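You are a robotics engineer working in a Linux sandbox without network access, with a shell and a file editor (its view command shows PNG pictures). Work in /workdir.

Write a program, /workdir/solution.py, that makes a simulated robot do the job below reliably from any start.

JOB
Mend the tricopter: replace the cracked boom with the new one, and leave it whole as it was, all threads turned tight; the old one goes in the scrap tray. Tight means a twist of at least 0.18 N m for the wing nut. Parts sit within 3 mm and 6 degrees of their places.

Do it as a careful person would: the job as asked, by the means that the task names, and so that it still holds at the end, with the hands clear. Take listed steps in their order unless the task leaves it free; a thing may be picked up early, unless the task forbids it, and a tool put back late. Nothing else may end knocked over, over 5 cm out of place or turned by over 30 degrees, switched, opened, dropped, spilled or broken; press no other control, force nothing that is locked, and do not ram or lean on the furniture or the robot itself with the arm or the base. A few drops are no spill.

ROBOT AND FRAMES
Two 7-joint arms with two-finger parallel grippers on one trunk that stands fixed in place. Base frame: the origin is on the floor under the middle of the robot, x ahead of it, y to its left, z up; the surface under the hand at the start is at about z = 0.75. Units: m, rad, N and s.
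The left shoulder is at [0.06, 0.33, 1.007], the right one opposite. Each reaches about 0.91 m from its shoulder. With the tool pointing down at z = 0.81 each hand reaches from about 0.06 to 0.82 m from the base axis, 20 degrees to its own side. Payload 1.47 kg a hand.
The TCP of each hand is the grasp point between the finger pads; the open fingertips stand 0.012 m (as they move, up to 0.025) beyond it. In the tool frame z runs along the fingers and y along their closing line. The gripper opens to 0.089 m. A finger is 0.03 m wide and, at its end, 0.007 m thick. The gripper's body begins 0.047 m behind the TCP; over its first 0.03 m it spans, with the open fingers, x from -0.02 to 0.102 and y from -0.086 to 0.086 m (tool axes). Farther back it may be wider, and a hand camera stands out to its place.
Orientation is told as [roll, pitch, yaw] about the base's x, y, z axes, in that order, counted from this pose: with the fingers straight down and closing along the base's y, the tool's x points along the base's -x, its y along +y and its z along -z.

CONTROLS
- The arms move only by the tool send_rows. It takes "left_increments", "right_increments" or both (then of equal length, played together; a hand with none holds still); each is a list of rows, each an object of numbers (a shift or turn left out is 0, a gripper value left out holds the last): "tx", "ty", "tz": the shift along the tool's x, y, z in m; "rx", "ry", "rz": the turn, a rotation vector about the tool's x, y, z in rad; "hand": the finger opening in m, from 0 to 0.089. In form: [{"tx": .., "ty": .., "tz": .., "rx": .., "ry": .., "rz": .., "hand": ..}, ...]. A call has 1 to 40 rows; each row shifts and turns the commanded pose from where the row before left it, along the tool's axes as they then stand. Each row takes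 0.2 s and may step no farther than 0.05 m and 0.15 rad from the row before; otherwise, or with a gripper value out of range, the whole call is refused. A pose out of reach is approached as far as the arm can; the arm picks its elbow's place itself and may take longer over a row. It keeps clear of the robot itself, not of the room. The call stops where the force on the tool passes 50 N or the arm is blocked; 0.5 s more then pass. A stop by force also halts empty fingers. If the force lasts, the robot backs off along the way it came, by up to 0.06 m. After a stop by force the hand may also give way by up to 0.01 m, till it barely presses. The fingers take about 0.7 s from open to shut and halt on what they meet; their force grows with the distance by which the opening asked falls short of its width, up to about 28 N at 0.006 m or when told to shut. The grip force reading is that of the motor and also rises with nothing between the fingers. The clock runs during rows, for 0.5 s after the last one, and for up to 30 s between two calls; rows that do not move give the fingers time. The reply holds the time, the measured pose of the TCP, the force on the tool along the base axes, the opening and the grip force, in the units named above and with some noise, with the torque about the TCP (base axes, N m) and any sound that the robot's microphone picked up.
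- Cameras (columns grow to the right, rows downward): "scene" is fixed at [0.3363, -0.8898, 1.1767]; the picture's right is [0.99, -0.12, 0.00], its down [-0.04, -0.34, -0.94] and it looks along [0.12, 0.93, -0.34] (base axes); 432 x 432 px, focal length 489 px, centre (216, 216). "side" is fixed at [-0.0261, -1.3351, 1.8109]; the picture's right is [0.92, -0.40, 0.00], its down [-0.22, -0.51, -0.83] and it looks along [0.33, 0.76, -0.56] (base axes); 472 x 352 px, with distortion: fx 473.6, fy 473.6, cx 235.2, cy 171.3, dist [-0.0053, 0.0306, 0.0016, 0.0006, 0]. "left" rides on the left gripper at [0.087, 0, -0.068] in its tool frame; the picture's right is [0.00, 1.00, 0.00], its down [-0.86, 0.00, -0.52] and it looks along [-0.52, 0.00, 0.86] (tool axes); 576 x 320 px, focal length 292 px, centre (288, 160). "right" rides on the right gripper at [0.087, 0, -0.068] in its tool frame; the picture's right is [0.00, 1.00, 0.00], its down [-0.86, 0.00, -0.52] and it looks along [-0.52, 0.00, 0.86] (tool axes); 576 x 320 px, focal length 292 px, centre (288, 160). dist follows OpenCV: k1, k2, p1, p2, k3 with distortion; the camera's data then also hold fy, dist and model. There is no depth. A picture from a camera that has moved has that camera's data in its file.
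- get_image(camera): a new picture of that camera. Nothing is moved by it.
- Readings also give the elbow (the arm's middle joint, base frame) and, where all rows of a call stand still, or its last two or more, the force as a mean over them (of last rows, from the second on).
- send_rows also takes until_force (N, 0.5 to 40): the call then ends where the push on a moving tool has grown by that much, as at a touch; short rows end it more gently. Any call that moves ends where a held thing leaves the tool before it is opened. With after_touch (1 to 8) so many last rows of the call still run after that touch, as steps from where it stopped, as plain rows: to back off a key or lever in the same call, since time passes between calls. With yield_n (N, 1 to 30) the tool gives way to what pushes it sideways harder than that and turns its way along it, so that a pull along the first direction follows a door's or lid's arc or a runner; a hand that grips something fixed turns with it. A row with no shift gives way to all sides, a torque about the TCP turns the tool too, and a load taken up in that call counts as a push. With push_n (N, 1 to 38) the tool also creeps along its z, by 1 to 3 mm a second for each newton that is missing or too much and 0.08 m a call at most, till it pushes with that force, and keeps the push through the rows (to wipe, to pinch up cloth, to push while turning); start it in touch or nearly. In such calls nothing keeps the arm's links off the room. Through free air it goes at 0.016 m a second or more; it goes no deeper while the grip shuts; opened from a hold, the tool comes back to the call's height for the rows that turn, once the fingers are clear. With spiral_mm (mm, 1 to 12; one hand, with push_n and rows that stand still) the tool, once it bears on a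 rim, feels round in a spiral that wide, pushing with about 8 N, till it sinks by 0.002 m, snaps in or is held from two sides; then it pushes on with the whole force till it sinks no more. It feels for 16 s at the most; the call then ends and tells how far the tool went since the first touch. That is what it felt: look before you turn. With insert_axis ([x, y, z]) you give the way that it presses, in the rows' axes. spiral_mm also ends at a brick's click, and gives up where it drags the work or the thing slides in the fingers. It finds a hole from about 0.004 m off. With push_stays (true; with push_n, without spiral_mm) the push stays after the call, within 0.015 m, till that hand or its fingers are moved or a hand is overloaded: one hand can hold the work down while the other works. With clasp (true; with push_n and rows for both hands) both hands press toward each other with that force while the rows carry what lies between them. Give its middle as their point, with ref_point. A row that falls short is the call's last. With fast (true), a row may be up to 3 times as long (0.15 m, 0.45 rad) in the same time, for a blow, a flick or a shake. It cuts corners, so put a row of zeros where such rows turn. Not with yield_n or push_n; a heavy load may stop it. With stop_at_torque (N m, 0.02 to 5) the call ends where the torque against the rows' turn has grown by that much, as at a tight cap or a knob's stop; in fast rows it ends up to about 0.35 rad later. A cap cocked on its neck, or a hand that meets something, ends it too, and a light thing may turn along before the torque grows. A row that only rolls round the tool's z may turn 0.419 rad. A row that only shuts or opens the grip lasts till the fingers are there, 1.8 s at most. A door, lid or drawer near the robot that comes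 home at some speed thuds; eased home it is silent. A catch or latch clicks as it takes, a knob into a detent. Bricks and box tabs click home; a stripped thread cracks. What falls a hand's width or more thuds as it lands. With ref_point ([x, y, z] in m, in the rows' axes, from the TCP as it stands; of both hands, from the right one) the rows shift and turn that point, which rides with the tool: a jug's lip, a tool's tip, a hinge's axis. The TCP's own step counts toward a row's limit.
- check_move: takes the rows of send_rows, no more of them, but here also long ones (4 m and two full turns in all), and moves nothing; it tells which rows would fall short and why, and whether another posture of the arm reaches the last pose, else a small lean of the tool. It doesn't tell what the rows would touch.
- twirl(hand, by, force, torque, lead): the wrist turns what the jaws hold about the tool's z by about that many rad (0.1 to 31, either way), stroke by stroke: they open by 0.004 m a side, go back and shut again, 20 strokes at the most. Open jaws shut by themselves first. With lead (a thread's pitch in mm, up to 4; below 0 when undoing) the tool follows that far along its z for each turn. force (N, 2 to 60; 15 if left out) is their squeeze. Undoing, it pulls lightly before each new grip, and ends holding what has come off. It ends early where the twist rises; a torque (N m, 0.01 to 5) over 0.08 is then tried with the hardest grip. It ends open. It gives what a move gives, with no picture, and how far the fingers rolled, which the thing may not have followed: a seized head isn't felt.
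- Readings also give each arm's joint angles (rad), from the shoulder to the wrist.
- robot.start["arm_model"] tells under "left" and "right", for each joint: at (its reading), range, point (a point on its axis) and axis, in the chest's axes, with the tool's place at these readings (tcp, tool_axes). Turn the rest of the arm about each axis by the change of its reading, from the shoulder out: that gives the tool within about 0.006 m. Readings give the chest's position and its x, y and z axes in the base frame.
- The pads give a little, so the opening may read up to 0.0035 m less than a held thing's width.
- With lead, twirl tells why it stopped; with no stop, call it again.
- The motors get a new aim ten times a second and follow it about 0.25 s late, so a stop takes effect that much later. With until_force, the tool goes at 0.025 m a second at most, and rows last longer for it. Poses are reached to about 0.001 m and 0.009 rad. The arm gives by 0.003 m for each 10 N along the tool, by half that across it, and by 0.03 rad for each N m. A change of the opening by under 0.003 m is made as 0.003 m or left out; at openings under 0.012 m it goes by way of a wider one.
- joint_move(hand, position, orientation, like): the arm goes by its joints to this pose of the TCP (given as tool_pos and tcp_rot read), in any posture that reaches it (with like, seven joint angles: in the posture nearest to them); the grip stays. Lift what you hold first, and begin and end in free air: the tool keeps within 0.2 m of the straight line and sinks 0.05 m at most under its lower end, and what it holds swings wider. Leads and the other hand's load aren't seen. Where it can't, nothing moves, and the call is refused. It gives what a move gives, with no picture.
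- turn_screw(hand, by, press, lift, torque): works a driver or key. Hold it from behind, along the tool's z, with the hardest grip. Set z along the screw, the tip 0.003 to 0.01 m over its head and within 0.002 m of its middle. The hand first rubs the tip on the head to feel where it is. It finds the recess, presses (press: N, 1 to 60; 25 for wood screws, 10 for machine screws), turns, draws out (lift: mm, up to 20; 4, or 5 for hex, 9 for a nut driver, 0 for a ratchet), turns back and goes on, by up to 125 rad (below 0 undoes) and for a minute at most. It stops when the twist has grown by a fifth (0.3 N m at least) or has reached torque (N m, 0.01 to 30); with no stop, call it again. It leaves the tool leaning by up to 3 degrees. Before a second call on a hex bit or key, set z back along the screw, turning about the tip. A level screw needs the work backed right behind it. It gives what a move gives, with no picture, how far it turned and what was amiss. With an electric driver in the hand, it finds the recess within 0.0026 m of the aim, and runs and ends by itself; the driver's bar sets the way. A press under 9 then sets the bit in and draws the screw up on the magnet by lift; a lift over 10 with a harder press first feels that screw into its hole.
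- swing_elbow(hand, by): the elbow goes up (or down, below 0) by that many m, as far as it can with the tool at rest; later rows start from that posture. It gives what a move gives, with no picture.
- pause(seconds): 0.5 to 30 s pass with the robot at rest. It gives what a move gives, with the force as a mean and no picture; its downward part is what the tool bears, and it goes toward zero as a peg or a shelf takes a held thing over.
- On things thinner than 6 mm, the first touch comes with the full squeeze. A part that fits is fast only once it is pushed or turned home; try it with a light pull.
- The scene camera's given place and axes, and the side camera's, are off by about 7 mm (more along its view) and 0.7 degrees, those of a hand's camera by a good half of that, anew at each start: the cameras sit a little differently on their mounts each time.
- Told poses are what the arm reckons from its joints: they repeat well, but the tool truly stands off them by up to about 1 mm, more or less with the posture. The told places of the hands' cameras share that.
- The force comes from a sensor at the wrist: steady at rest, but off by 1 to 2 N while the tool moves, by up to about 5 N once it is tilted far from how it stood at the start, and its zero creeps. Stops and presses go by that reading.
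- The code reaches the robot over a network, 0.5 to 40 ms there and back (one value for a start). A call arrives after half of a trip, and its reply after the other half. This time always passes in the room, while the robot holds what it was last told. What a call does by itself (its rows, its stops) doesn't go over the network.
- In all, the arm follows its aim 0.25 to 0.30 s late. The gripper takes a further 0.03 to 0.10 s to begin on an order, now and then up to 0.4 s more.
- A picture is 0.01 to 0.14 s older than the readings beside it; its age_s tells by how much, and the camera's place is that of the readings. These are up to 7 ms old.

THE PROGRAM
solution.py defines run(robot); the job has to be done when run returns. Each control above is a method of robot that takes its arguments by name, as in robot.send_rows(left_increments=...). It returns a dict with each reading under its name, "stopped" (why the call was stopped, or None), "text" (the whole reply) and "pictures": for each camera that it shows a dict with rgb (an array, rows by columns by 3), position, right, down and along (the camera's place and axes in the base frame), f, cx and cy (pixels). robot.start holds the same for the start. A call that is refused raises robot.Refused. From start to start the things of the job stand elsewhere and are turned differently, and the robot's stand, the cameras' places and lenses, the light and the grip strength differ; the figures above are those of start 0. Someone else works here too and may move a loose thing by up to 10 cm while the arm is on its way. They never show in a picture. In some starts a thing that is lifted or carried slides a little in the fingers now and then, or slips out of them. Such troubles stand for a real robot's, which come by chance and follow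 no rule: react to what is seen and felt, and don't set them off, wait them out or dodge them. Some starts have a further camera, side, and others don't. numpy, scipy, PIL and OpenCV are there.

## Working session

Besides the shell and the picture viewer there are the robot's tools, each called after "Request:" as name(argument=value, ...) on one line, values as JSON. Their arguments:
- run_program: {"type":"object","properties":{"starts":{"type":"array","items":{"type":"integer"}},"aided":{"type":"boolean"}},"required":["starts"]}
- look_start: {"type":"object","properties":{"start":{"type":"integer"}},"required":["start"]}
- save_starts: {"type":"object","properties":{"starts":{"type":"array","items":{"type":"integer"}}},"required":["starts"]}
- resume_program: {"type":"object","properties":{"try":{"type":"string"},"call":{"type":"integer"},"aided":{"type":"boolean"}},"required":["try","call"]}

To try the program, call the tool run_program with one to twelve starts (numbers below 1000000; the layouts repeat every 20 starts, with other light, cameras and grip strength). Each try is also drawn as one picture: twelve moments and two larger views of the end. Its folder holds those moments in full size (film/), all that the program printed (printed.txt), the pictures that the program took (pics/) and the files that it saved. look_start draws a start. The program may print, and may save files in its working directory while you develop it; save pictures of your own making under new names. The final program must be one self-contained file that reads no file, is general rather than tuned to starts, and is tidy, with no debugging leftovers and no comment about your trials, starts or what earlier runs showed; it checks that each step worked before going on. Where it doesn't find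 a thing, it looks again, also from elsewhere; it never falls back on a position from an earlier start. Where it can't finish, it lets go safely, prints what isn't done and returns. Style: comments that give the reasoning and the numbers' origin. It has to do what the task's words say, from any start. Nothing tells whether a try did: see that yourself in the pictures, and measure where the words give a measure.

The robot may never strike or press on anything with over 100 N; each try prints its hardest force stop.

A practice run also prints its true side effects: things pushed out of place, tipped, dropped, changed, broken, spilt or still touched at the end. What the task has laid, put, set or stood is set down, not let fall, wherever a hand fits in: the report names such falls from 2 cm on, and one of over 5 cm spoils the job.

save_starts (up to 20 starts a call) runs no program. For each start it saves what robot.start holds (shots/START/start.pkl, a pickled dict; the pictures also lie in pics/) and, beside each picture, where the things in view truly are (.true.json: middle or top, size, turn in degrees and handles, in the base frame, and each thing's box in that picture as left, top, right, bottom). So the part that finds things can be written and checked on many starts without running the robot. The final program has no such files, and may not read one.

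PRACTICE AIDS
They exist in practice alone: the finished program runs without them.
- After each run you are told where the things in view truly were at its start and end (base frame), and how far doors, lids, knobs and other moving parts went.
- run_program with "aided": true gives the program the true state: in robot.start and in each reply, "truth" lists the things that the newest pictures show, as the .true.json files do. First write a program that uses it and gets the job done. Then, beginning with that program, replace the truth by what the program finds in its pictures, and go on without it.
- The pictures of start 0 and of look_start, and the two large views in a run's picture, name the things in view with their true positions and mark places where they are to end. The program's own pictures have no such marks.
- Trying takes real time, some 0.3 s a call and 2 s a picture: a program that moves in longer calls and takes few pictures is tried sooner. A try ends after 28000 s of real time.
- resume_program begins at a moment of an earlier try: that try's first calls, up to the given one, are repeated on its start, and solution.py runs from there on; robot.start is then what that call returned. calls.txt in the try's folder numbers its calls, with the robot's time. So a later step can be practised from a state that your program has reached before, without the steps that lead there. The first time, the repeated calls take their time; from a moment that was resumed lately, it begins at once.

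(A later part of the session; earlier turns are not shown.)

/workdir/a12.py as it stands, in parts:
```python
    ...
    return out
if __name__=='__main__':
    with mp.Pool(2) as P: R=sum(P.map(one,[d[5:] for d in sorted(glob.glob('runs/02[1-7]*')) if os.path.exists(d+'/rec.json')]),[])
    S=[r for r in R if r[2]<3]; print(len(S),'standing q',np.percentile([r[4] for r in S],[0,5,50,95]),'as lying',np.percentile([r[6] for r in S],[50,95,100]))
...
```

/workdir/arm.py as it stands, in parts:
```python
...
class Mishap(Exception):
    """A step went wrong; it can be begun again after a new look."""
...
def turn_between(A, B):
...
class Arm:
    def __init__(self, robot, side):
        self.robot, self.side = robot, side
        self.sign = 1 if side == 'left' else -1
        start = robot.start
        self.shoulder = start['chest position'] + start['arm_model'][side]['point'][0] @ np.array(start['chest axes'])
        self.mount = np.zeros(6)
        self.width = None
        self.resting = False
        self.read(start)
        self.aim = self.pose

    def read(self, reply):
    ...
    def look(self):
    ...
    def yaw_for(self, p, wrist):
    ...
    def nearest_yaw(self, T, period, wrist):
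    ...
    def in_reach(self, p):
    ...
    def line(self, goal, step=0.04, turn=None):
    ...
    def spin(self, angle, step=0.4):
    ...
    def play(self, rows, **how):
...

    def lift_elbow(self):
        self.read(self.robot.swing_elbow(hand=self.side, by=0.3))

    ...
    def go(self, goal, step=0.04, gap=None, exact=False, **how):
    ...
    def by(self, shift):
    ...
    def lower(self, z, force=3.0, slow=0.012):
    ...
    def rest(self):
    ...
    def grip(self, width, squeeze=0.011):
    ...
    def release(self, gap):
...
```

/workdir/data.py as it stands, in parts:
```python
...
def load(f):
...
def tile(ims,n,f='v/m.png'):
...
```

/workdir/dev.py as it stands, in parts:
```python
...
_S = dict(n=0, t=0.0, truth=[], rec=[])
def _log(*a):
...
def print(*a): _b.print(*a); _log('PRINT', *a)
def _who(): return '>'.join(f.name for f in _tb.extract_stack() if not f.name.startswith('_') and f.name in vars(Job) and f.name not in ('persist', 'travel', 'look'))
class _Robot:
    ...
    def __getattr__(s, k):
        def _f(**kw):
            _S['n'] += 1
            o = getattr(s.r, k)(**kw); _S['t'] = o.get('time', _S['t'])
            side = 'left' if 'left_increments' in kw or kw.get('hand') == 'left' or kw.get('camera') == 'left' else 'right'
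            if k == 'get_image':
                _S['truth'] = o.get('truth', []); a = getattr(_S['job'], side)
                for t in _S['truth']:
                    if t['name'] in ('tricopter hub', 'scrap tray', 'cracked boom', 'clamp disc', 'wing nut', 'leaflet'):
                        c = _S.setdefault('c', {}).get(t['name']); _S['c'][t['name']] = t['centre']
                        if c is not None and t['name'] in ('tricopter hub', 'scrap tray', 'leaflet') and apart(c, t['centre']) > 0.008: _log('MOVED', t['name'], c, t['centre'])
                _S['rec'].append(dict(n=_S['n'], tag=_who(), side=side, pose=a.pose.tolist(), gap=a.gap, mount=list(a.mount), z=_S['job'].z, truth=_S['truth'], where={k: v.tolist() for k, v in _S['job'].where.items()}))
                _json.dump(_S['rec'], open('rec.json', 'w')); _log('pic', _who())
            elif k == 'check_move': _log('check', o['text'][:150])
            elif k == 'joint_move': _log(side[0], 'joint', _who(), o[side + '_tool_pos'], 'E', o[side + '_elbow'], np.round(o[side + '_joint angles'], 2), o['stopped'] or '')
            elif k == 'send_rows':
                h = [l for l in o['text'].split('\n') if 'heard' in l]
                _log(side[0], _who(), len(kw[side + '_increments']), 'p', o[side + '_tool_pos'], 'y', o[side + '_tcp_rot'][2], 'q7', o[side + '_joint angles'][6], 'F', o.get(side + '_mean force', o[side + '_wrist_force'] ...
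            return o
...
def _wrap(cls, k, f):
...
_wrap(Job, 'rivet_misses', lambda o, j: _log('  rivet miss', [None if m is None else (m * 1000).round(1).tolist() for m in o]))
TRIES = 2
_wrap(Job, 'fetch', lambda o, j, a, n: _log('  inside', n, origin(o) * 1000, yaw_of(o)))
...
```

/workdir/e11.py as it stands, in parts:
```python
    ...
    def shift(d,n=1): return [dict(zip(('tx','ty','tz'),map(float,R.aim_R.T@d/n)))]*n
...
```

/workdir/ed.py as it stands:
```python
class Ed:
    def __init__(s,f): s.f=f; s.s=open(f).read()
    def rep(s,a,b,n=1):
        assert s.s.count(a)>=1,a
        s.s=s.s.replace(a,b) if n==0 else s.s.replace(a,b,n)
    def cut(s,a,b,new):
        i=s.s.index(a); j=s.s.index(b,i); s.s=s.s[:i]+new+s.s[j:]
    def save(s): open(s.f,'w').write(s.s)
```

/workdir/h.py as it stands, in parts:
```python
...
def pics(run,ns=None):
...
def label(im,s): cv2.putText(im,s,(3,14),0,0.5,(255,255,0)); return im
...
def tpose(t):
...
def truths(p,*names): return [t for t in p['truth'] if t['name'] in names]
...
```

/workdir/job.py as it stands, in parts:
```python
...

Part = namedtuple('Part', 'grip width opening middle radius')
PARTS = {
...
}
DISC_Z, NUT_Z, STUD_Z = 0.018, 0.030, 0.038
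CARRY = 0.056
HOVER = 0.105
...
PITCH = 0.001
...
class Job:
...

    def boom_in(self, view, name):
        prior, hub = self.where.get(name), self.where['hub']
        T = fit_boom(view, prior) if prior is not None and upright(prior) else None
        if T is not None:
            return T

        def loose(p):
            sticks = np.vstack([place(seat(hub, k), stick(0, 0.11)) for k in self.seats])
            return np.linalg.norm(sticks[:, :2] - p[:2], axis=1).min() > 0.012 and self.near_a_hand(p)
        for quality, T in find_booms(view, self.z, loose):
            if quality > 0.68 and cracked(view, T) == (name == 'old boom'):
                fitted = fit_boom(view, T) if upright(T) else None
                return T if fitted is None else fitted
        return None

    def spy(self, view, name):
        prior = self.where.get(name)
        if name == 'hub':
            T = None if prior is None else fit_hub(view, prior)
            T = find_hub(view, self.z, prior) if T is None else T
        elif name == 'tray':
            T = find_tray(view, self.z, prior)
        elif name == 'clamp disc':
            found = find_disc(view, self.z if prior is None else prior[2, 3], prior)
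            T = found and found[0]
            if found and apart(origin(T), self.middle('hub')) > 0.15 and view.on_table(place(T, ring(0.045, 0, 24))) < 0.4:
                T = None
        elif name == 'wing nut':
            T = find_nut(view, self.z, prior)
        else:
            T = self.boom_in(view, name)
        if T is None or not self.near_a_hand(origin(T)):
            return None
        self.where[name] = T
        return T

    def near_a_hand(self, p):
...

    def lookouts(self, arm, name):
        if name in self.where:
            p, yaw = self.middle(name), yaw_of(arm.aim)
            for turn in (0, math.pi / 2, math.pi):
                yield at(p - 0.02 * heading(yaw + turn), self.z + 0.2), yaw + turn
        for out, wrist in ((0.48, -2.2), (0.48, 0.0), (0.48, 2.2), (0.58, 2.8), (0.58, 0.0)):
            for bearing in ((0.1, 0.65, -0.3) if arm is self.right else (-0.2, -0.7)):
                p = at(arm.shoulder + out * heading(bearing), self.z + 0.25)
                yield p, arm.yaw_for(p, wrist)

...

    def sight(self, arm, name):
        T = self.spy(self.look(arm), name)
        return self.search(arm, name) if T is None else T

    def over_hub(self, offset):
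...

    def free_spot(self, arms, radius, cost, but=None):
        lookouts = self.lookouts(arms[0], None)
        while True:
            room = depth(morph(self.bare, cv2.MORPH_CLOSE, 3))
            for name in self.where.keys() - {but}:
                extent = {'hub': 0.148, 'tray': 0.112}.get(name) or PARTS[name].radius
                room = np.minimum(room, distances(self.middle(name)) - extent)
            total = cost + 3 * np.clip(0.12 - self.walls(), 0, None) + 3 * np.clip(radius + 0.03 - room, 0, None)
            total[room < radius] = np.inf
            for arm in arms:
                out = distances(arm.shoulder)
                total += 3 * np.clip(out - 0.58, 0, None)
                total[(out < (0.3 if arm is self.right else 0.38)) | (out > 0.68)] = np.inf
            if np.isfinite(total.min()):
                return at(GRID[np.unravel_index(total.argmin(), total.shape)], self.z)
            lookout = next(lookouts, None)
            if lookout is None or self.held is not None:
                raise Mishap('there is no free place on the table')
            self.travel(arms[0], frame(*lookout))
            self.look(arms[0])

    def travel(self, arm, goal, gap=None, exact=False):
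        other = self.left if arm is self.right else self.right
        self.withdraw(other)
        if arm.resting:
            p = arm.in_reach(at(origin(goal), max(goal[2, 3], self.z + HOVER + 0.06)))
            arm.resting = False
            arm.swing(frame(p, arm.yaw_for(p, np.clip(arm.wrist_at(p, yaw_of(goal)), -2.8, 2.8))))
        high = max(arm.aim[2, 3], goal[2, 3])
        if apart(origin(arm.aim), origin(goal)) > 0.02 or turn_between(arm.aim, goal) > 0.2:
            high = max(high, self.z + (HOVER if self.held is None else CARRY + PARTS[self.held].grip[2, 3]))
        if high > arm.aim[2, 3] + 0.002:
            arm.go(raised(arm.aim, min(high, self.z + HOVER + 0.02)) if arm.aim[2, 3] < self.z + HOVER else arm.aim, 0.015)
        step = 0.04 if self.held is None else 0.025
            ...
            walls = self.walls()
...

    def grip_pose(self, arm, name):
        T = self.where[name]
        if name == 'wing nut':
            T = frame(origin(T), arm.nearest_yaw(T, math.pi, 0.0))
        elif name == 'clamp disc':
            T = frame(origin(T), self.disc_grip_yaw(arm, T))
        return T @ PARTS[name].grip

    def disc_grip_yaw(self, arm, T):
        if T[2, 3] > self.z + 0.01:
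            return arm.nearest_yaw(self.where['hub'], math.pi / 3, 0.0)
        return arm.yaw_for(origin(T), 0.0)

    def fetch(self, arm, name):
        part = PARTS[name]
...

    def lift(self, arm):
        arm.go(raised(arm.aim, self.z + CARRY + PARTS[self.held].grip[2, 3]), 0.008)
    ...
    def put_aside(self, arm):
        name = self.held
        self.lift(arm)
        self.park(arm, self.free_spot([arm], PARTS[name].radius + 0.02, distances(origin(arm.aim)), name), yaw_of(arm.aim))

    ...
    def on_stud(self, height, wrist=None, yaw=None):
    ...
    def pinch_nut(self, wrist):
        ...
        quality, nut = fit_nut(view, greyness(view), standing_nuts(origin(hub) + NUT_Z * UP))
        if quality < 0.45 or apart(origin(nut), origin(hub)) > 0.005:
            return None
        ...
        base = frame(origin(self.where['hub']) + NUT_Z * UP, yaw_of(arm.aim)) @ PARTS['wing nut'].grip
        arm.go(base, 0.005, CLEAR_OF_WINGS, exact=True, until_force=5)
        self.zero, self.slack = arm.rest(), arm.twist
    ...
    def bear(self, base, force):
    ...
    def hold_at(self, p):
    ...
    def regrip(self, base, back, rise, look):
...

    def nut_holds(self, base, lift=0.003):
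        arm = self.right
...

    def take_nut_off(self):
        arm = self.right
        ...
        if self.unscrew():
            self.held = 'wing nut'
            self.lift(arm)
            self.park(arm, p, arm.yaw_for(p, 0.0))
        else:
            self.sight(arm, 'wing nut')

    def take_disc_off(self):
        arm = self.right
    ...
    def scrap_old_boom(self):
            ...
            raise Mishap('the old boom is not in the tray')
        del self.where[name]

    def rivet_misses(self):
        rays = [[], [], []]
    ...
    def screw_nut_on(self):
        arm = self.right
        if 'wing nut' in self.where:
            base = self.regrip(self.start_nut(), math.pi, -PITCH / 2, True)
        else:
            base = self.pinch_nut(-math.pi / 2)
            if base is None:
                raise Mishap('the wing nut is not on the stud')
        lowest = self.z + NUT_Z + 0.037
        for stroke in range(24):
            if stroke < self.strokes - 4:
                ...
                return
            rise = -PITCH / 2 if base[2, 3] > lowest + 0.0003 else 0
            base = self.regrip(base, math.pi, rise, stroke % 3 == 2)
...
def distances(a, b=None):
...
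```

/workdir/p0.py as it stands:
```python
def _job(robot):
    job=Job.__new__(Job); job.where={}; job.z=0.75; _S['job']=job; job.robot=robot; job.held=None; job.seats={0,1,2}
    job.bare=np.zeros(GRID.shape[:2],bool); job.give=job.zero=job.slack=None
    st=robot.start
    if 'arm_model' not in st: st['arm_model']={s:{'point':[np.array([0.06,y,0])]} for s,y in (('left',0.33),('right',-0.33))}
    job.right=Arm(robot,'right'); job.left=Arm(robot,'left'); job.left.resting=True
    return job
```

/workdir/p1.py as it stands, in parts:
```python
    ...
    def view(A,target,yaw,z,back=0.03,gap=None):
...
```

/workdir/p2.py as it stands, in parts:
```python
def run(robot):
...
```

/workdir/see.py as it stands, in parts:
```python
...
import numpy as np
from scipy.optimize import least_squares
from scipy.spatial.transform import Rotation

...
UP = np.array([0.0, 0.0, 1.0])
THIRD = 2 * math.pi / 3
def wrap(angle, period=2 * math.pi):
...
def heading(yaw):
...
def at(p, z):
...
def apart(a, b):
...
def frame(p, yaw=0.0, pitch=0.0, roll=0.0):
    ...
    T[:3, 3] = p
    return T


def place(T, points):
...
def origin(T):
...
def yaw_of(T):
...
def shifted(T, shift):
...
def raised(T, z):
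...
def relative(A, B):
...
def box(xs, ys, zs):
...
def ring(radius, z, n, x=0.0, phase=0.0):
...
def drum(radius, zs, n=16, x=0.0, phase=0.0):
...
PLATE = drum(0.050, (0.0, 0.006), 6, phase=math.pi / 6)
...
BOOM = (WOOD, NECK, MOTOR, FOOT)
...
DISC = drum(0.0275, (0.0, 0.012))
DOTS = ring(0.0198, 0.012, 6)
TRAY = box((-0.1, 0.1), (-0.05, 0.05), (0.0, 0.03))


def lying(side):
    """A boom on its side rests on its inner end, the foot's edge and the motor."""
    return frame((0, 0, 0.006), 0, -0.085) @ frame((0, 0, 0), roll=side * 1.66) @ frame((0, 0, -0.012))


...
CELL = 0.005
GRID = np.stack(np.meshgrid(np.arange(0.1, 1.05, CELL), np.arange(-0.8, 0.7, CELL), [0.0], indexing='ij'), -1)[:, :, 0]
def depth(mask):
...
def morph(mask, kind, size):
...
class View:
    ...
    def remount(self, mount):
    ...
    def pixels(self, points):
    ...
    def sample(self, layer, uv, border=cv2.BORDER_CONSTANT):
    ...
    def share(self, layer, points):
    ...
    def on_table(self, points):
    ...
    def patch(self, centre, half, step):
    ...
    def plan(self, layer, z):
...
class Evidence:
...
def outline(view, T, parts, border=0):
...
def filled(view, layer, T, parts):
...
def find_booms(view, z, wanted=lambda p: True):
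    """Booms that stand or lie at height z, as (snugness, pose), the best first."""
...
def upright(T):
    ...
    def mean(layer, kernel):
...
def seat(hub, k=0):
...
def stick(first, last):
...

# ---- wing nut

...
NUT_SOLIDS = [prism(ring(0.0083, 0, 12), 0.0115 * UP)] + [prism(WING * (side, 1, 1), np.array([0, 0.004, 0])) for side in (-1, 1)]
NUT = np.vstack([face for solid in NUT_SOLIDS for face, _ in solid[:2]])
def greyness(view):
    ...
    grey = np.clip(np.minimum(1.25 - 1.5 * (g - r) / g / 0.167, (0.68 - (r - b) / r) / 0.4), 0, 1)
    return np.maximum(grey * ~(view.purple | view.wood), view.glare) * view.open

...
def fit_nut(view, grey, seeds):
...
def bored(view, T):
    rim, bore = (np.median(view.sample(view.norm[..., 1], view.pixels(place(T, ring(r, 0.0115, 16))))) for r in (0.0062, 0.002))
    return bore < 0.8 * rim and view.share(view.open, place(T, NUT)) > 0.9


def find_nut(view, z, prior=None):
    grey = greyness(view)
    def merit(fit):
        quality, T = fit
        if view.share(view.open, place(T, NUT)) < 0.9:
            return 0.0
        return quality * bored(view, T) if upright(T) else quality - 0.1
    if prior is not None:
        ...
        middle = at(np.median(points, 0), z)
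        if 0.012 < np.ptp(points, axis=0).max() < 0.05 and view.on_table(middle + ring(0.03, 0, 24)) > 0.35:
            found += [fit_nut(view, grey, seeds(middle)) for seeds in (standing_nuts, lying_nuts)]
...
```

View /workdir/v/m.png

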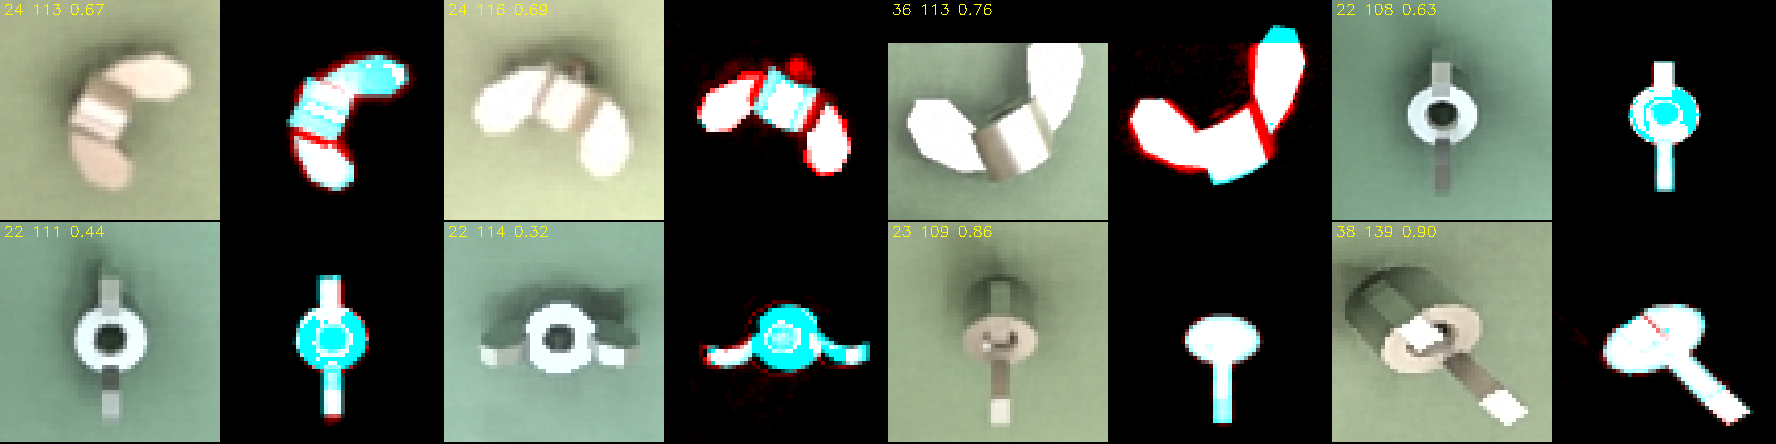

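```bash
cd /workdir && cat > a14.py <<'E'
from ed import Ed
e=Ed('see.py')
e.rep("    return np.maximum(grey * ~(view.purple | view.wood), view.glare) * view.open","""    bright = np.clip((np.minimum(r * 1.2, b * 1.09) - 1.25) / 0.15, 0, 1)
    return np.maximum(np.maximum(grey * ~view.wood, bright) * ~view.purple, view.glare) * view.open""")
e.rep("""        return quality * bored(view, T) if upright(T) else quality - 0.1""","""        return quality - 0.17 * (upright(T) and not bored(view, T))""")
e.rep("""    return bore < 0.8 * rim and view.share(view.open, place(T, NUT)) > 0.9""","""    return bore < 0.8 * rim""")
e.save()
E
python3 a14.py; export OMP_NUM_THREADS=1; python3 a12.py | grep -v " 90 "; cat > a15.py <<'E'
exec(open('h.py').read())
import multiprocessing as mp
def one(run):
    out=[]
    for p in pics(run):
        if p['n']%2: continue
        t=truths(p,'wing nut'); v=p['v']; f=find_nut(v,0.75)
        if f is not None and (not t or apart(origin(f),t[0]['centre'])>0.02): out.append((run[2:].replace('_start',':'),p['n'],origin(f)[:2].round(2).tolist(),round(f[2,2],1),round(fit_nut(v,greyness(v),[f])[0],2)))
    return out
if __name__=='__main__':
    with mp.Pool(2) as P: R=sum(P.map(one,[d[5:] for d in sorted(glob.glob('runs/02[1-7]*')) if os.path.exists(d+'/rec.json')]),[])
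    for r in R: print(*r)
E
time python3 a15.py
```

```text
107 standing q [0.69 0.74 0.85 0.88] as lying [0.43 0.48 0.58]
med [0.5 0.4 0.4] p95 [1.315 1.    1.3  ]
1:10 16 [0.64, -0.16] -0.5 0.33
1:10 170 [0.75, -0.27] -0.5 0.64
1:10 190 [0.55, -0.17] -0.5 0.65
1:10 220 [0.55, -0.17] -0.5 0.65
2:20 28 [0.46, -0.07] -0.5 0.53
2:20 78 [0.47, -0.07] 1.0 0.57
2:20 112 [0.41, 0.08] -0.5 0.65
2:21 144 [0.86, 0.1] 0.0 0.63
2:23 30 [0.45, -0.25] -0.5 0.61
2:23 96 [0.54, -0.12] 1.0 0.49
2:23 306 [0.59, -0.15] -0.5 0.43
2:24 90 [0.57, -0.2] 1.0 0.51
2:25 52 [0.51, -0.06] -0.5 0.45
2:25 180 [0.49, -0.03] 1.0 0.57
2:25 192 [0.45, -0.0] 1.0 0.5
2:26 32 [0.59, -0.3] -0.5 0.55
2:26 202 [0.58, -0.19] -0.5 0.4
2:27 100 [0.76, 0.09] 1.0 0.5
2:28 18 [0.61, -0.07] 1.0 0.55
2:29 58 [0.45, 0.02] -0.5 0.69
2:32 38 [0.57, -0.14] 1.0 0.57
2:32 142 [0.46, -0.51] -0.5 0.62
2:33 18 [0.44, -0.05] 1.0 0.56
2:33 24 [0.53, -0.13] 1.0 0.53
2:33 60 [0.46, -0.12] 1.0 0.59
2:33 82 [0.47, -0.12] -0.5 0.48
2:33 94 [0.47, -0.12] -0.5 0.45
2:33 186 [0.54, -0.14] -0.5 0.67
2:33 224 [0.45, -0.11] -0.5 0.63
2:33 302 [0.35, -0.04] -0.5 0.63
2:34 94 [0.54, -0.13] -0.5 0.68
2:34 224 [0.59, -0.14] -0.5 0.41
7:20 18 [0.49, -0.04] -0.5 0.44
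7:20 92 [0.48, -0.07] -0.5 0.33
7:22 22 [0.43, -0.14] 1.0 0.6
7:22 34 [0.63, -0.11] -0.5 0.64
7:22 40 [0.52, -0.02] -0.5 0.43
7:24 38 [0.54, -0.17] 1.0 0.62
7:27 204 [0.61, -0.33] -0.5 0.61
7:30 22 [0.66, -0.19] 1.0 0.62
7:30 58 [0.64, -0.18] -0.5 0.69
7:30 102 [0.75, -0.28] -0.5 0.65
7:30 106 [0.73, -0.26] -0.5 0.64
7:30 178 [0.75, -0.28] -0.5 0.65
7:30 190 [0.55, -0.17] -0.5 0.65
7:30 220 [0.55, -0.17] -0.5 0.67
7:31 174 [0.6, -0.06] 1.0 0.54
7:32 60 [0.56, -0.1] -0.5 0.53
7:32 72 [0.6, -0.12] -0.5 0.44
7:32 94 [0.56, -0.11] -0.5 0.48
7:32 104 [0.57, -0.15] -0.5 0.62
7:32 118 [0.65, -0.15] 1.0 0.53
7:32 206 [0.62, -0.04] -0.5 0.7
7:32 228 [0.54, -0.13] -0.5 0.67
7:35 72 [0.48, -0.19] 1.0 0.57
7:36 72 [0.6, -0.03] 1.0 0.63
7:37 16 [0.53, -0.06] 1.0 0.55
7:37 28 [0.53, -0.05] -0.5 0.64
7:38 10 [0.57, 0.01] -0.5 0.54
7:39 16 [0.63, -0.23] -0.5 0.63
7:39 28 [0.41, -0.3] -0.5 0.61
7:39 50 [0.43, -0.28] 1.0 0.57
7:39 92 [0.55, -0.19] -0.5 0.35
7:39 126 [0.55, -0.2] -0.5 0.63
7:39 130 [0.67, -0.37] 1.0 0.56
real	4m42.260s
user	8m40.569s
sys	0m1.407s
```

```bash
cd /workdir && cat > a14.py <<'E'
from ed import Ed
e=Ed('see.py')
e.rep("""        if view.share(view.open, place(T, NUT)) < 0.9:
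            return 0.0
""","""        around = at(place(T, (0, 0, 0.011)), z + 0.01) + ring(0.024, 0, 24)
        if view.share(view.open, place(T, NUT)) < 0.9 or view.on_table(around) < 0.65 or \\
                filled(view, view.dark, T, [solid[0][0] for solid in NUT_SOLIDS] if not upright(T) else [NUT_SOLIDS[0][1][0]]) > 0.45:
            return 0.0
""")
e.rep("view.on_table(middle + ring(0.03, 0, 24)) > 0.35:","view.on_table(middle + ring(0.03, 0.01, 24)) > 0.55:")
e.save()
E
python3 a14.py; export OMP_NUM_THREADS=1; python3 a12.py | cut -c1-70;  time python3 a15.py
```

```text
107 standing q [0.69 0.74 0.85 0.88] as lying [0.43 0.48 0.58]
med [0.5 0.4 0.4] p95 [1.315 1.    1.3  ]
7:24 109 90 0.27 0.55 True 0.78 0.0 [0.4 1.1 3.3]
7:24 112 90 0.29 0.53 True 0.75 0.0 [-0.4 -0.2  3.9]
7:24 113 90 0.29 0.52 False 0.77 0.0 [-1.2 -0.6  0.7]
7:24 116 90 0.29 0.48 False 0.69 0.0 [ 0.7 -1.1  4.4]
7:24 117 90 0.29 0.45 False 0.68 0.0 [-1.  -1.5 -5.8]
7:24 118 90 0.29 0.47 False 0.69 0.0 [ 0.1 -1.3  1.6]
7:36 113 90 0.17 0.52 False 0.75 0.0 [ 0.  -0.6 -3. ]
7:36 114 90 0.17 0.52 False 0.75 0.0 [ 0.1 -0.4 -3. ]
7:36 118 90 0.29 0.56 False 0.76 0.0 [-0.2  0.8 -2.4]
7:36 121 90 0.27 0.51 True 0.74 0.0 [-0.8  0.4 -1.9]
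7:36 124 90 0.29 0.53 False 0.75 0.0 [-0.3 -0.9 -2.4]
2:21 144 [0.86, 0.1] 0.0 0.63
7:32 118 [0.65, -0.15] 1.0 0.53
real	3m39.188s
user	6m43.334s
sys	0m1.746s
```

```bash
cd /workdir && cat > a16.py <<'E'
exec(open('h.py').read())
P=[p for p in pics('027_start30') if 'calibrate' in p['tag']]
print(truths(P[0],'tricopter hub'),truths(P[0],'scrap tray'))
m=np.array(pics('027_start30')[-1]['mount'])
ims=[]
for h in (0.022,0.03):
  for p in P[::2]:
    v=p['v']; v.remount(m); T=tpose(truths(p,'tricopter hub')[0])@frame((0,0,h),-math.pi/3)
    X,Y=np.meshgrid(np.arange(-100,400)*0.0003,-np.arange(-150,150)*0.0003); uv=v.pixels(place(T,np.stack([X,Y,0*X],-1))).astype(np.float32)
    im=cv2.remap(p['rgb'],uv[...,0],uv[...,1],cv2.INTER_CUBIC)
    for k in range(0,500,100): im[::3,k]=255
    for k in (50,150,250): im[k,::3]=255
    ims.append(label(im,str(h)))
tile(ims,3)
E
python3 a16.py
```

```text
[{'name': 'tricopter hub', 'centre': [0.617, -0.194, 0.769], 'size': [0.1, 0.145, 0.038], 'yaw': -119.0, 'tilt': 0, 'foot_top_z': [0.75, 0.788]}] [{'name': 'scrap tray', 'centre': [0.632, 0.067, 0.765], 'size': [0.2, 0.1, 0.03], 'yaw': -54.0, 'tilt': 0, 'foot_top_z': [0.75, 0.78]}]
```

View /workdir/v/m.png

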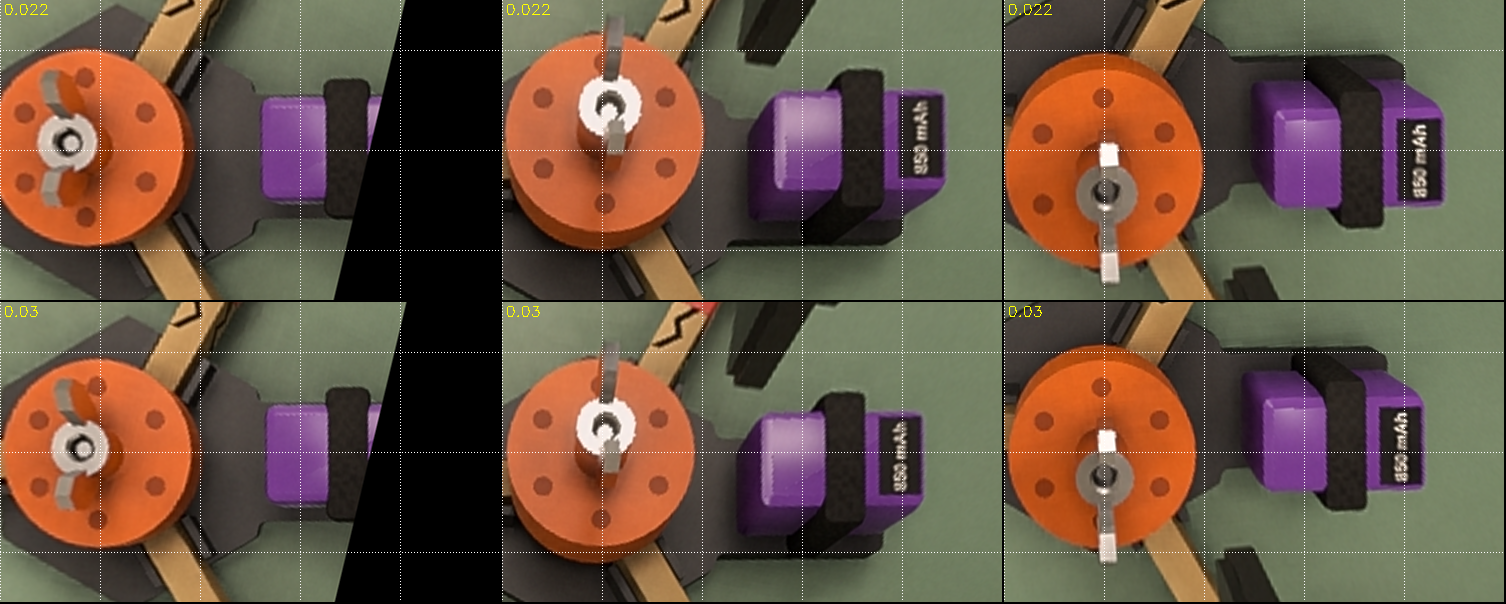

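```bash
cd /workdir && cat > a17.py <<'E'
from ed import Ed
e=Ed('see.py')
e.rep("from scipy.optimize import least_squares\n","from scipy import ndimage\nfrom scipy.optimize import least_squares\n")
e.rep("TRAY = box((-0.1, 0.1), (-0.05, 0.05), (0.0, 0.03))\n","""TRAY = box((-0.1, 0.1), (-0.05, 0.05), (0.0, 0.03))
TRAY_WALLS = [box((-0.1, 0.1), (0.046 * s, 0.05 * s), (0.0, 0.03)) for s in (-1, 1)] + \\
    [box((0.096 * s, 0.1 * s), (-0.05, 0.05), (0.0, 0.03)) for s in (-1, 1)]
BATTERY = place(frame((0, 0, 0), -THIRD / 2), box((0.046, 0.1), (-0.02, 0.02), (0.0, 0.032)))
GUIDES = [place(frame((0, 0, 0), k * THIRD), box((0.012, 0.05), (-0.01, 0.01), (0.0, 0.013))) for k in range(3)]
HUB = [PLATE, BATTERY, drum(0.004, (0.0, 0.038), 8), *GUIDES]
""")
e.s+='''

# ---- a part in any pose

def relief(pieces, points):
    step = points[0, 1, 0] - points[0, 0, 0]
    heights = points[..., 2].copy()
    for piece in pieces:
        corners = np.round((piece[:, :2] - points[0, 0, :2]) / step).astype(np.int32)
        covered = cv2.fillConvexPoly(np.zeros(heights.shape, np.uint8), cv2.convexHull(corners), 1)
        heights = np.maximum(heights, covered * piece[:, 2].max())
    return heights


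def carve(views, masks, points, floor):
    levels = np.arange(0.004, 0.056, 0.002)
    votes = np.array([sum(view.sample(mask, view.pixels(points + h * UP)) for view, mask in zip(views, masks))
                      * (points[..., 2] + h > floor + 0.002) for h in levels])
    labels, count = ndimage.label(votes > len(views) - 1.3)
    for label in np.argsort(-np.bincount(labels.ravel())[1:])[:6] + 1:
        body = labels == label
        level = ((votes - len(views) + 1.5) * body).sum((1, 2)).argmax()
        yield points[body[max(0, level - 4):level + 5].any(0)] + levels[level] * UP


def pinch_for(spots, points, floor):
    middle, best = spots.mean(0), (-np.inf, None, None)
    reach = 0.006 + np.linalg.norm(spots - middle, axis=1).max() / 4
    for yaw in np.arange(18) * math.pi / 18:
        axes = frame((0, 0, 0), yaw)[:3, :2]
        (u, v), (x, y) = ((spots - middle) @ axes).T, np.moveaxis((points - middle) @ axes, -1, 0)
        for along in np.linspace(-reach, reach, 5):
            between = v[abs(u - along) < 0.015]
            if len(between) < 20 or np.ptp(between) > 0.07:
                continue
            across, half = (between.max() + between.min()) / 2, np.ptp(between) / 2
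            swept = (abs(x - along) < 0.018) & (abs(abs(y - across) - half - 0.007) < 0.01)
            tips = max(floor[swept].max(initial=0) + 0.002, middle[2] - 0.02)
            merit = min(middle[2] - tips, 0.012) - 0.1 * half - 0.2 * abs(along)
            if tips < middle[2] and merit > best[0]:
                best = merit, frame(at(middle + axes @ (along, across), tips), yaw), 2 * half + 0.013
    return best[1:]
'''
e.save()

e=Ed('arm.py')
e.rep("        self.resting = False\n","        self.resting = side == 'right'\n")
e.rep("    def lift_elbow(self):","""    def twisted(self):
        return abs(self.joints[0]) > 1.7 or abs(self.joints[2]) > 1.5

    def lift_elbow(self):""")
e.save()

e=Ed('job.py')
e.cut("Part = namedtuple","DISC_Z, NUT_Z",'''Part = namedtuple('Part', 'pieces grip width opening middle radius')
PARTS = {
    'wing nut': Part([NUT], frame((0, 0, 0.037)), 0.004, 0.03, 0.0, 0.02),
    'clamp disc': Part([DISC], frame((0, 0, 0.025)), 0.055, 0.075, 0.0, 0.03),
    'old boom': Part(BOOM, frame((0.051, 0, 0.029)), 0.012, 0.036, 0.058, 0.072),
    'new boom': Part(BOOM, frame((0.051, 0, 0.029)), 0.012, 0.036, 0.058, 0.072),
}
Toppled = namedtuple('Toppled', 'pinch width opening tilt')
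TOPPLED = {
    'wing nut': Toppled((0, 0, 0.0163), 0.035, 0.048, math.radians(65)),
    'new boom': Toppled((0.111, 0, 0.041), 0.028, 0.044, math.radians(75)),
}
''')
e.cut("    def lookouts(self, arm, name):","    def sight(self, arm, name):",'''    def around(self, arm, p):
        for wrist in np.array([2.35, 0.8, -0.8, -2.35]) * (1 if arm.wrist > 0 else -1):
            yaw = arm.yaw_for(p, wrist)
            self.travel(arm, frame(arm.in_reach(at(p + 0.01 * heading(yaw), self.z + 0.2)), yaw), 0.08)
            yield self.look(arm)

    def all_over(self, arm):
        for out, wrist in ((0.48, -2.2), (0.48, 0.0), (0.48, 2.2), (0.58, 2.8), (0.58, 0.0)):
            for bearing in ((0.1, 0.65, -0.3) if arm is self.right else (-0.2, -0.7)):
                p = arm.in_reach(at(arm.shoulder + out * heading(bearing), self.z + 0.25))
                self.travel(arm, frame(p, arm.yaw_for(p, wrist)))
                yield self.look(arm)

    def search(self, arm, name):
        if self.held is not None:
            self.put_aside(arm)
            self.search(arm, name)
            raise Mishap('the %s had been moved' % name)
        for _ in range(3 * (name in self.where)):
            views = []
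            for view in self.around(arm, self.middle(name)):
                if self.spy(view, name) is not None:
                    return self.where[name]
                views.append(view)
            if name not in PARTS or not self.rescue(arm, name, views):
                break
        for view in self.all_over(arm):
            if self.spy(view, name) is not None:
                return self.where[name]
        raise Mishap('the %s is nowhere to be seen' % name)

''')
e.rep("lookouts = self.lookouts(arms[0], None)","views = self.all_over(arms[0])")
e.cut("            lookout = next(lookouts, None)","    def travel(",'''            if self.held is not None or next(views, None) is None:
                raise Mishap('there is no free place on the table')

''')
e.cut("            room = depth(morph(self.bare","            total = cost + 3",'''            room = self.room(but)
''')
e.rep("    def free_spot(self",'''    def room(self, but):
        room = depth(morph(self.bare, cv2.MORPH_CLOSE, 3))
        for name in self.where.keys() - {but}:
            extent = {'hub': 0.148, 'tray': 0.112}.get(name) or PARTS[name].radius
            room = np.minimum(room, distances(self.middle(name)) - extent)
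        return room

    def free_spot(self''')
e.rep("        if arm.resting:\n            p = arm.in_reach(","""        if arm.resting or (arm.twisted() and self.held is None):
            if arm.aim[2, 3] < self.z + HOVER + 0.05:
                arm.go(raised(arm.aim, self.z + HOVER + 0.06), 0.02)
            p = arm.in_reach(""")
e.cut("    def grip_pose(self, arm, name):","    def disc_grip_yaw",'''    def grip_pose(self, arm, name):
        T = self.where[name]
        if not upright(T):
            if name not in TOPPLED:
                return frame(at(place(T, (0.051, 0, 0.012)), self.z + 0.027), yaw_of(T))
            return frame(at(place(T, TOPPLED[name].pinch), self.z + 0.0265), math.atan2(-T[1, 2], -T[0, 2]))
        if name == 'wing nut':
            T = frame(origin(T), arm.nearest_yaw(T, math.pi, 0.0))
        elif name == 'clamp disc':
            T = frame(origin(T), self.disc_grip_yaw(arm, T))
        return T @ PARTS[name].grip

''')
e.cut("    def fetch(self, arm, name):","    def lift(self, arm):",'''    def reach_for(self, arm, name):
        unseen = blocked = 0
        for _ in range(8):
            standing = upright(self.where[name])
            hold = PARTS[name] if standing else TOPPLED.get(name, PARTS[name])
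            self.travel(arm, raised(self.grip_pose(arm, name), self.z + HOVER), hold.opening)
            self.sight(arm, name)
            goal = self.grip_pose(arm, name)
            if apart(origin(goal), origin(arm.aim)) > 0.015 or turn_between(goal, arm.aim) > 0.2 or \\
                    arm.aim[2, 3] > self.z + HOVER + 0.01 or upright(self.where[name]) != standing:
                continue
            arm.go(raised(goal, max(goal[2, 3] + 0.03, self.z + 0.078)), 0.02, exact=True)
            if arm.lower(goal[2, 3], 4.0, 0.0):
                blocked += 1
                if blocked > standing:
                    self.rescue(arm, name, list(self.around(arm, self.middle(name))))
            elif standing and self.spy(self.look(arm), name) is None and not unseen:
                unseen += 1
            else:
                goal = self.grip_pose(arm, name)
                if apart(origin(goal), origin(arm.pose)) < 0.006 and turn_between(goal, arm.pose) < 0.15:
                    if np.linalg.norm(origin(goal) - origin(arm.pose)) > 0.0008 or turn_between(goal, arm.pose) > 0.02:
                        arm.aim = arm.pose
                        arm.go(goal)
                    return hold
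        raise Mishap('the %s could not be gripped' % name)

    def fetch(self, arm, name):
        if name not in self.where:
            self.search(arm, name)
        for _ in range(4):
            hold = self.reach_for(arm, name)
            arm.grip(hold.width)
            self.held = name
            if hold is PARTS[name]:
                inside = relative(arm.pose, self.where[name])
                yaw = yaw_of(inside) if name == 'clamp disc' else yaw_of(inside) - wrap(yaw_of(inside), math.pi)
                return frame((inside[0, 3], 0, inside[2, 3]), yaw)
            self.stand_up(arm)
        raise Mishap('the %s will not stand' % name)

    def stand_up(self, arm):
        name = self.held
        here, radius, room = origin(arm.pose), PARTS[name].radius + 0.03, self.room(name)
        plans = []
        for wrist in (-1.0, 1.0):
            yaw = arm.yaw_for(here, wrist)
            behind = [ndimage.shift(room, -d * heading(yaw)[:2] / CELL, order=0) for d in (0.06, 0.12)]
            cost = distances(here) + 4 * np.clip(0.05 - np.minimum(*behind), 0, None) + 3 * np.clip(0.5 - distances(arm.shoulder), 0, None)
            p = self.free_spot([arm], radius, cost, name)
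            plans.append((cost.flat[distances(p).argmin()] + 0.02 * abs(arm.wrist - wrist), p, yaw))
        _, p, yaw = min(plans, key=lambda plan: plan[0])
        self.lift(arm)
        self.travel(arm, frame(at(p, arm.aim[2, 3]), yaw))
        tilted = frame(at(p, self.z + 0.075), yaw, TOPPLED[name].tilt)
        arm.go(tilted, 0.02, until_force=10)
        arm.lower(self.z + 0.015, 3.0, 0.045)
        arm.release(TOPPLED[name].opening + 0.01)
        self.held = None
        self.where[name] = frame(at(p - 0.015 * heading(yaw), self.z), yaw)
        arm.go(arm.by(0.05 * arm.aim[:3, 2] + 0.02 * UP), 0.01)
        arm.go(frame(at(p, self.z + HOVER + 0.03), yaw), 0.02)
        self.sight(arm, name)

    def rescue(self, arm, name, views):
        hub, part = self.where['hub'], PARTS[name]
        booms = [place(seat(hub, k), piece) for k in self.seats for piece in BOOM]
        others = [place(self.where[n], piece) for n in self.where.keys() & PARTS.keys() - {name} for piece in PARTS[n].pieces]
        fixed = [place(hub, piece) for piece in HUB] + [place(self.where['tray'], piece) for piece in TRAY_WALLS]
        points, _ = views[0].patch(at(self.middle(name), self.z), 0.13, 0.001)
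        floor = relief(booms + others + fixed, points)
        masks = []
        for view in views:
            mask = {'wing nut': (greyness(view) > 0.6) & (view.norm[..., 1] > 0.62), 'clamp disc': view.orange}.get(name, view.timber)
            masks.append(mask & view.open & ~morph(outline(view, np.eye(4), booms), cv2.MORPH_DILATE, 3))
        for spots in carve(views, masks, points, floor):
            middle = spots.mean(0)
            size = np.linalg.norm(spots - middle, axis=1).max() / part.radius
            if not 0.3 < size < 1.3 or self.bare[abs(distances(middle) - 0.07) < CELL].mean() < 0.55:
                continue
            tips, opening = pinch_for(spots, points, floor)
            if tips is not None:
                break
        else:
            return False
        p = self.free_spot([arm], part.radius + 0.04, distances(middle), name)
        goal = frame(origin(tips) + 0.025 * UP, arm.nearest_yaw(tips, math.pi, 0.0))
        self.travel(arm, raised(goal, self.z + HOVER), opening, exact=True)
        arm.lower(goal[2, 3], 4.0, 0.0)
        self.where[name] = frame(at(middle, self.z), yaw_of(goal)) @ frame((-part.middle, 0, 0))
        arm.play([{'hand': 0.0}])
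        unloaded = arm.rest()
        arm.go(arm.by(0.006 * UP), 0.002)
        if arm.gap > 0.002 and arm.rest()[2] > unloaded[2] - 1.8:
            arm.width, self.held = arm.gap, name
            arm.go(raised(arm.aim, self.z + HOVER), 0.005)
            self.travel(arm, frame(at(p, self.z + HOVER), yaw_of(goal)))
            arm.lower(self.z + 0.025, 3.0, 0.04)
            self.where[name] = shifted(self.where[name], at(p - origin(goal), 0))
        else:
            arm.go(arm.by(-0.006 * UP), 0.002)
        arm.release(opening)
        self.held = None
        return True

''')
e.cut("        if quality < 0.45 or apart(origin(nut), origin(hub)) > 0.005:","        arm.go(base, 0.005",'''        ray, offset = origin(nut) + 0.012 * UP - view.eye, (origin(nut) - origin(hub))[:2]
        rise = np.clip(-ray[2] * (offset @ ray[:2]) / (ray[:2] @ ray[:2]), 0, 0.008)
        if quality < 0.45 or np.linalg.norm(offset + rise * ray[:2] / ray[2]) > 0.004:
            return None
        self.over_hub(self.on_stud(HOVER, yaw=arm.nearest_yaw(nut, math.pi, wrist)))
        base = frame(origin(self.where['hub']) + (NUT_Z + rise * (rise > 0.002)) * UP, yaw_of(arm.aim)) @ PARTS['wing nut'].grip
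''')
e.cut("    def nut_holds(self","    def take_nut_off",'''    def nut_holds(self, base, lifts=(0.003,)):
        arm = self.right
        rows = self.hold_at(origin(base))
        for lift in lifts:
            arm.play(rows + arm.line(raised(arm.aim, base[2, 3] + lift), 0.002) + [{}] * 4)
            if arm.force[2] - self.zero[2] < -1.3:
                return True
            rows = []
        return False

    def risen(self, base):
        return base[2, 3] - self.z - NUT_Z - PARTS['wing nut'].grip[2, 3]

    def unscrew(self):
        arm = self.right
        base = self.pinch_nut(1.2)
        if base is None:
            return False
        self.bear(base, 15)
        turn = arm.wrist + math.pi / 2
        for stroke in range(24):
            nearly = self.risen(base) > 0.004
            rows = self.hold_at(origin(base) + (6 if nearly else 15) * self.give)
            if stroke == 0:
                rows += arm.spin(0.5, 0.1)
            if arm.play(rows + arm.spin(turn - 0.5 * (stroke == 0))):
                raise Mishap('the wing nut does not turn')
            self.held = 'wing nut'
            if nearly and not self.nut_holds(base, (0.003, 0.009, 0.015, 0.02)):
                self.strokes = min(13, stroke + 1)
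                return True
            self.held = None
            base = self.regrip(base, -math.pi, PITCH * turn / (2 * math.pi) * (self.risen(base) < 0.006), stroke % 3 == 0)
            turn = math.pi
        raise Mishap('the wing nut does not come off')

''')
e.rep("""            self.held = 'wing nut'
            self.lift(arm)
""","""            self.lift(arm)
""")
e.rep("""        else:
            self.sight(arm, 'wing nut')
""","""        else:
            self.where.setdefault('wing nut', self.where['hub'])
            self.sight(arm, 'wing nut')
""")
e.rep("""                del self.where[name]
                return base
""","""                del self.where[name]
                return shifted(base, min(0, 0.0065 - self.risen(base)) * UP)
""")
e.rep("""        if 'wing nut' in self.where:
            base""","""        if 'wing nut' in self.where:
            if apart(self.middle('wing nut'), self.middle('hub')) < 0.04:
                self.take_nut_off()
            base""")
e.rep("        lowest = self.z + NUT_Z + 0.037\n","")
e.rep("base[2, 3] > lowest + 0.0003","self.risen(base) > 0.0003")
e.rep("""            base = self.pinch_nut(-math.pi / 2)
""","""            base, self.strokes = self.pinch_nut(-math.pi / 2), 0
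""")
e.rep("""            T = find_nut(view, self.z, prior)
""","""            T = find_nut(view, self.z, prior, self.loose)
""")
e.cut("        def loose(p):","            if quality > 0.68","""        for quality, T in find_booms(view, self.z, self.loose):
""")
e.rep("        prior, hub = self.where.get(name), self.where['hub']\n","        prior = self.where.get(name)\n")
e.rep("    def boom_in(self, view, name):",'''    def loose(self, p):
        sticks = np.vstack([place(seat(self.where['hub'], k), stick(0, 0.11)) for k in self.seats])
        return np.linalg.norm(sticks[:, :2] - p[:2], axis=1).min() > 0.012 and self.near_a_hand(p)

    def boom_in(self, view, name):''')
e.rep("""            return T

        for quality""","""            return T
        for quality""")
e.save()
e=Ed('see.py')
e.rep("def find_nut(view, z, prior=None):","def find_nut(view, z, prior=None, wanted=lambda p: True):")
e.rep("< 0.05 and view.on_table(middle + ring(0.03, 0.01, 24)) > 0.55:","< 0.05 and wanted(middle) and view.on_table(middle + ring(0.03, 0.01, 24)) > 0.55:")
e.save()
e=Ed('dev.py')
e.rep("*(['Ey', o['left_elbow'][1]] if side == 'left' else [])","*(['Ey', o['left_elbow'][1]] if side == 'left' else []), *(['Q', np.round(o[side + '_joint angles'][:6], 1)] if 'stand_up' in _who() or abs(o[side + '_joint angles'][0]) > 1.7 else [])")
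e.rep("TRIES = 2","""_wrap(Job, 'rescue', lambda o, j, a, n, v: _log('  rescue', n, o))
TRIES = 3""")
e.save()
E
python3 a17.py; cat > p2.py <<'E'
def _state(job, run_, n):
    import glob
    rec=[r for r in _json.load(open('/workdir/runs/%s/rec.json'%run_)) if r['n']<=n][-1]
    job.where={k:np.array(v) for k,v in rec['where'].items()}; job.z=rec['z']; job.right.mount=np.array(rec['mount'])
E
cat > mk.py <<'E'
"""mk.py RUN CALL 'code' : solution that resumes with the job state recorded at that call"""
import sys,json,subprocess,base64,zlib
exec(open('h.py').read())
run_,n=sys.argv[1],int(sys.argv[2])
P=[p for p in pics(run_) if p['n']<=n]; r=P[-1]; bare=np.zeros(GRID.shape[:2],bool)
for p in P: bare|=p['v'].plan(morph(p['v'].table,cv2.MORPH_OPEN,3),r['z'])>0.9
m=[p['mount'] for p in P if p['side']=='right'][-1]
body='\n'.join('    '+l for l in sys.argv[3].split('\n'))
open('p2.py','w').write(f'''
def run(robot):
  import base64,zlib
  robot=_Robot(robot); job=_job(robot); arm=job.right; arm.resting=False; _S['n']=0
  job.where={{k:np.array(v) for k,v in { {k:v.tolist() for k,v in r['where'].items()}!r}.items()}}; job.z={r['z']}; arm.mount=np.array({m!r})
  job.bare=np.frombuffer(zlib.decompress(base64.b64decode({base64.b64encode(zlib.compress(bare.tobytes()))!r})),bool).reshape(GRID.shape[:2]).copy()
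  job.disc_yaw=0.0; job.strokes=13
  try:
{body}
  except Exception:
    _log(_tb.format_exc()); raise
''')
subprocess.run(['./build.sh','dev.py','p0.py','p2.py'])
E
python3 mk.py 027_start24 99 "job.where['wing nut']=raised(arm.pose,job.z)
job.persist(lambda: job.fetch(arm,'wing nut'))"
```

```text
1720 solution.py
```

Request:
resume_program(try="027_start24", call=99, aided=true)

```text
start 24: the program ran to its end; ended at 214 s after 30 calls; force stops 0; side effects: tri nut is still touched; picture: runs/030_start24/film.png
truly, at the start (base frame, m): tricopter hub middle [0.543, -0.132, 0.769], turned -144.0 degrees; boom middle [0.673, -0.412, 0.774], turned 113.0 degrees; boom middle [0.608, -0.22, 0.774], turned -54.0 degrees; boom middle [0.593, -0.083, 0.774], turned 66.0 degrees; clamp disc middle [0.561, -0.156, 0.774], turned -144.0 degrees; wing nut middle [0.561, -0.156, 0.791], turned -144.0 degrees; cracked boom middle [0.482, -0.164, 0.774], turned -174.0 degrees; tri scrap top [0.525, 0.119, 0.754], turned -92.0 degrees; scrap tray middle [0.525, 0.119, 0.765], turned -92.0 degrees
truly, at the end (base frame, m): tricopter hub middle [0.542, -0.13, 0.769], turned -143.0 degrees; boom middle [0.673, -0.412, 0.774], turned 113.0 degrees; boom middle [0.607, -0.217, 0.774], turned -54.0 degrees; boom middle [0.591, -0.08, 0.774], turned 67.0 degrees; clamp disc middle [0.56, -0.153, 0.774], turned -141.0 degrees; wing nut middle [0.537, -0.493, 0.761], turned -155.0 degrees; cracked boom middle [0.481, -0.163, 0.774], turned -172.0 degrees; tri scrap top [0.525, 0.119, 0.754], turned -92.0 degrees
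```

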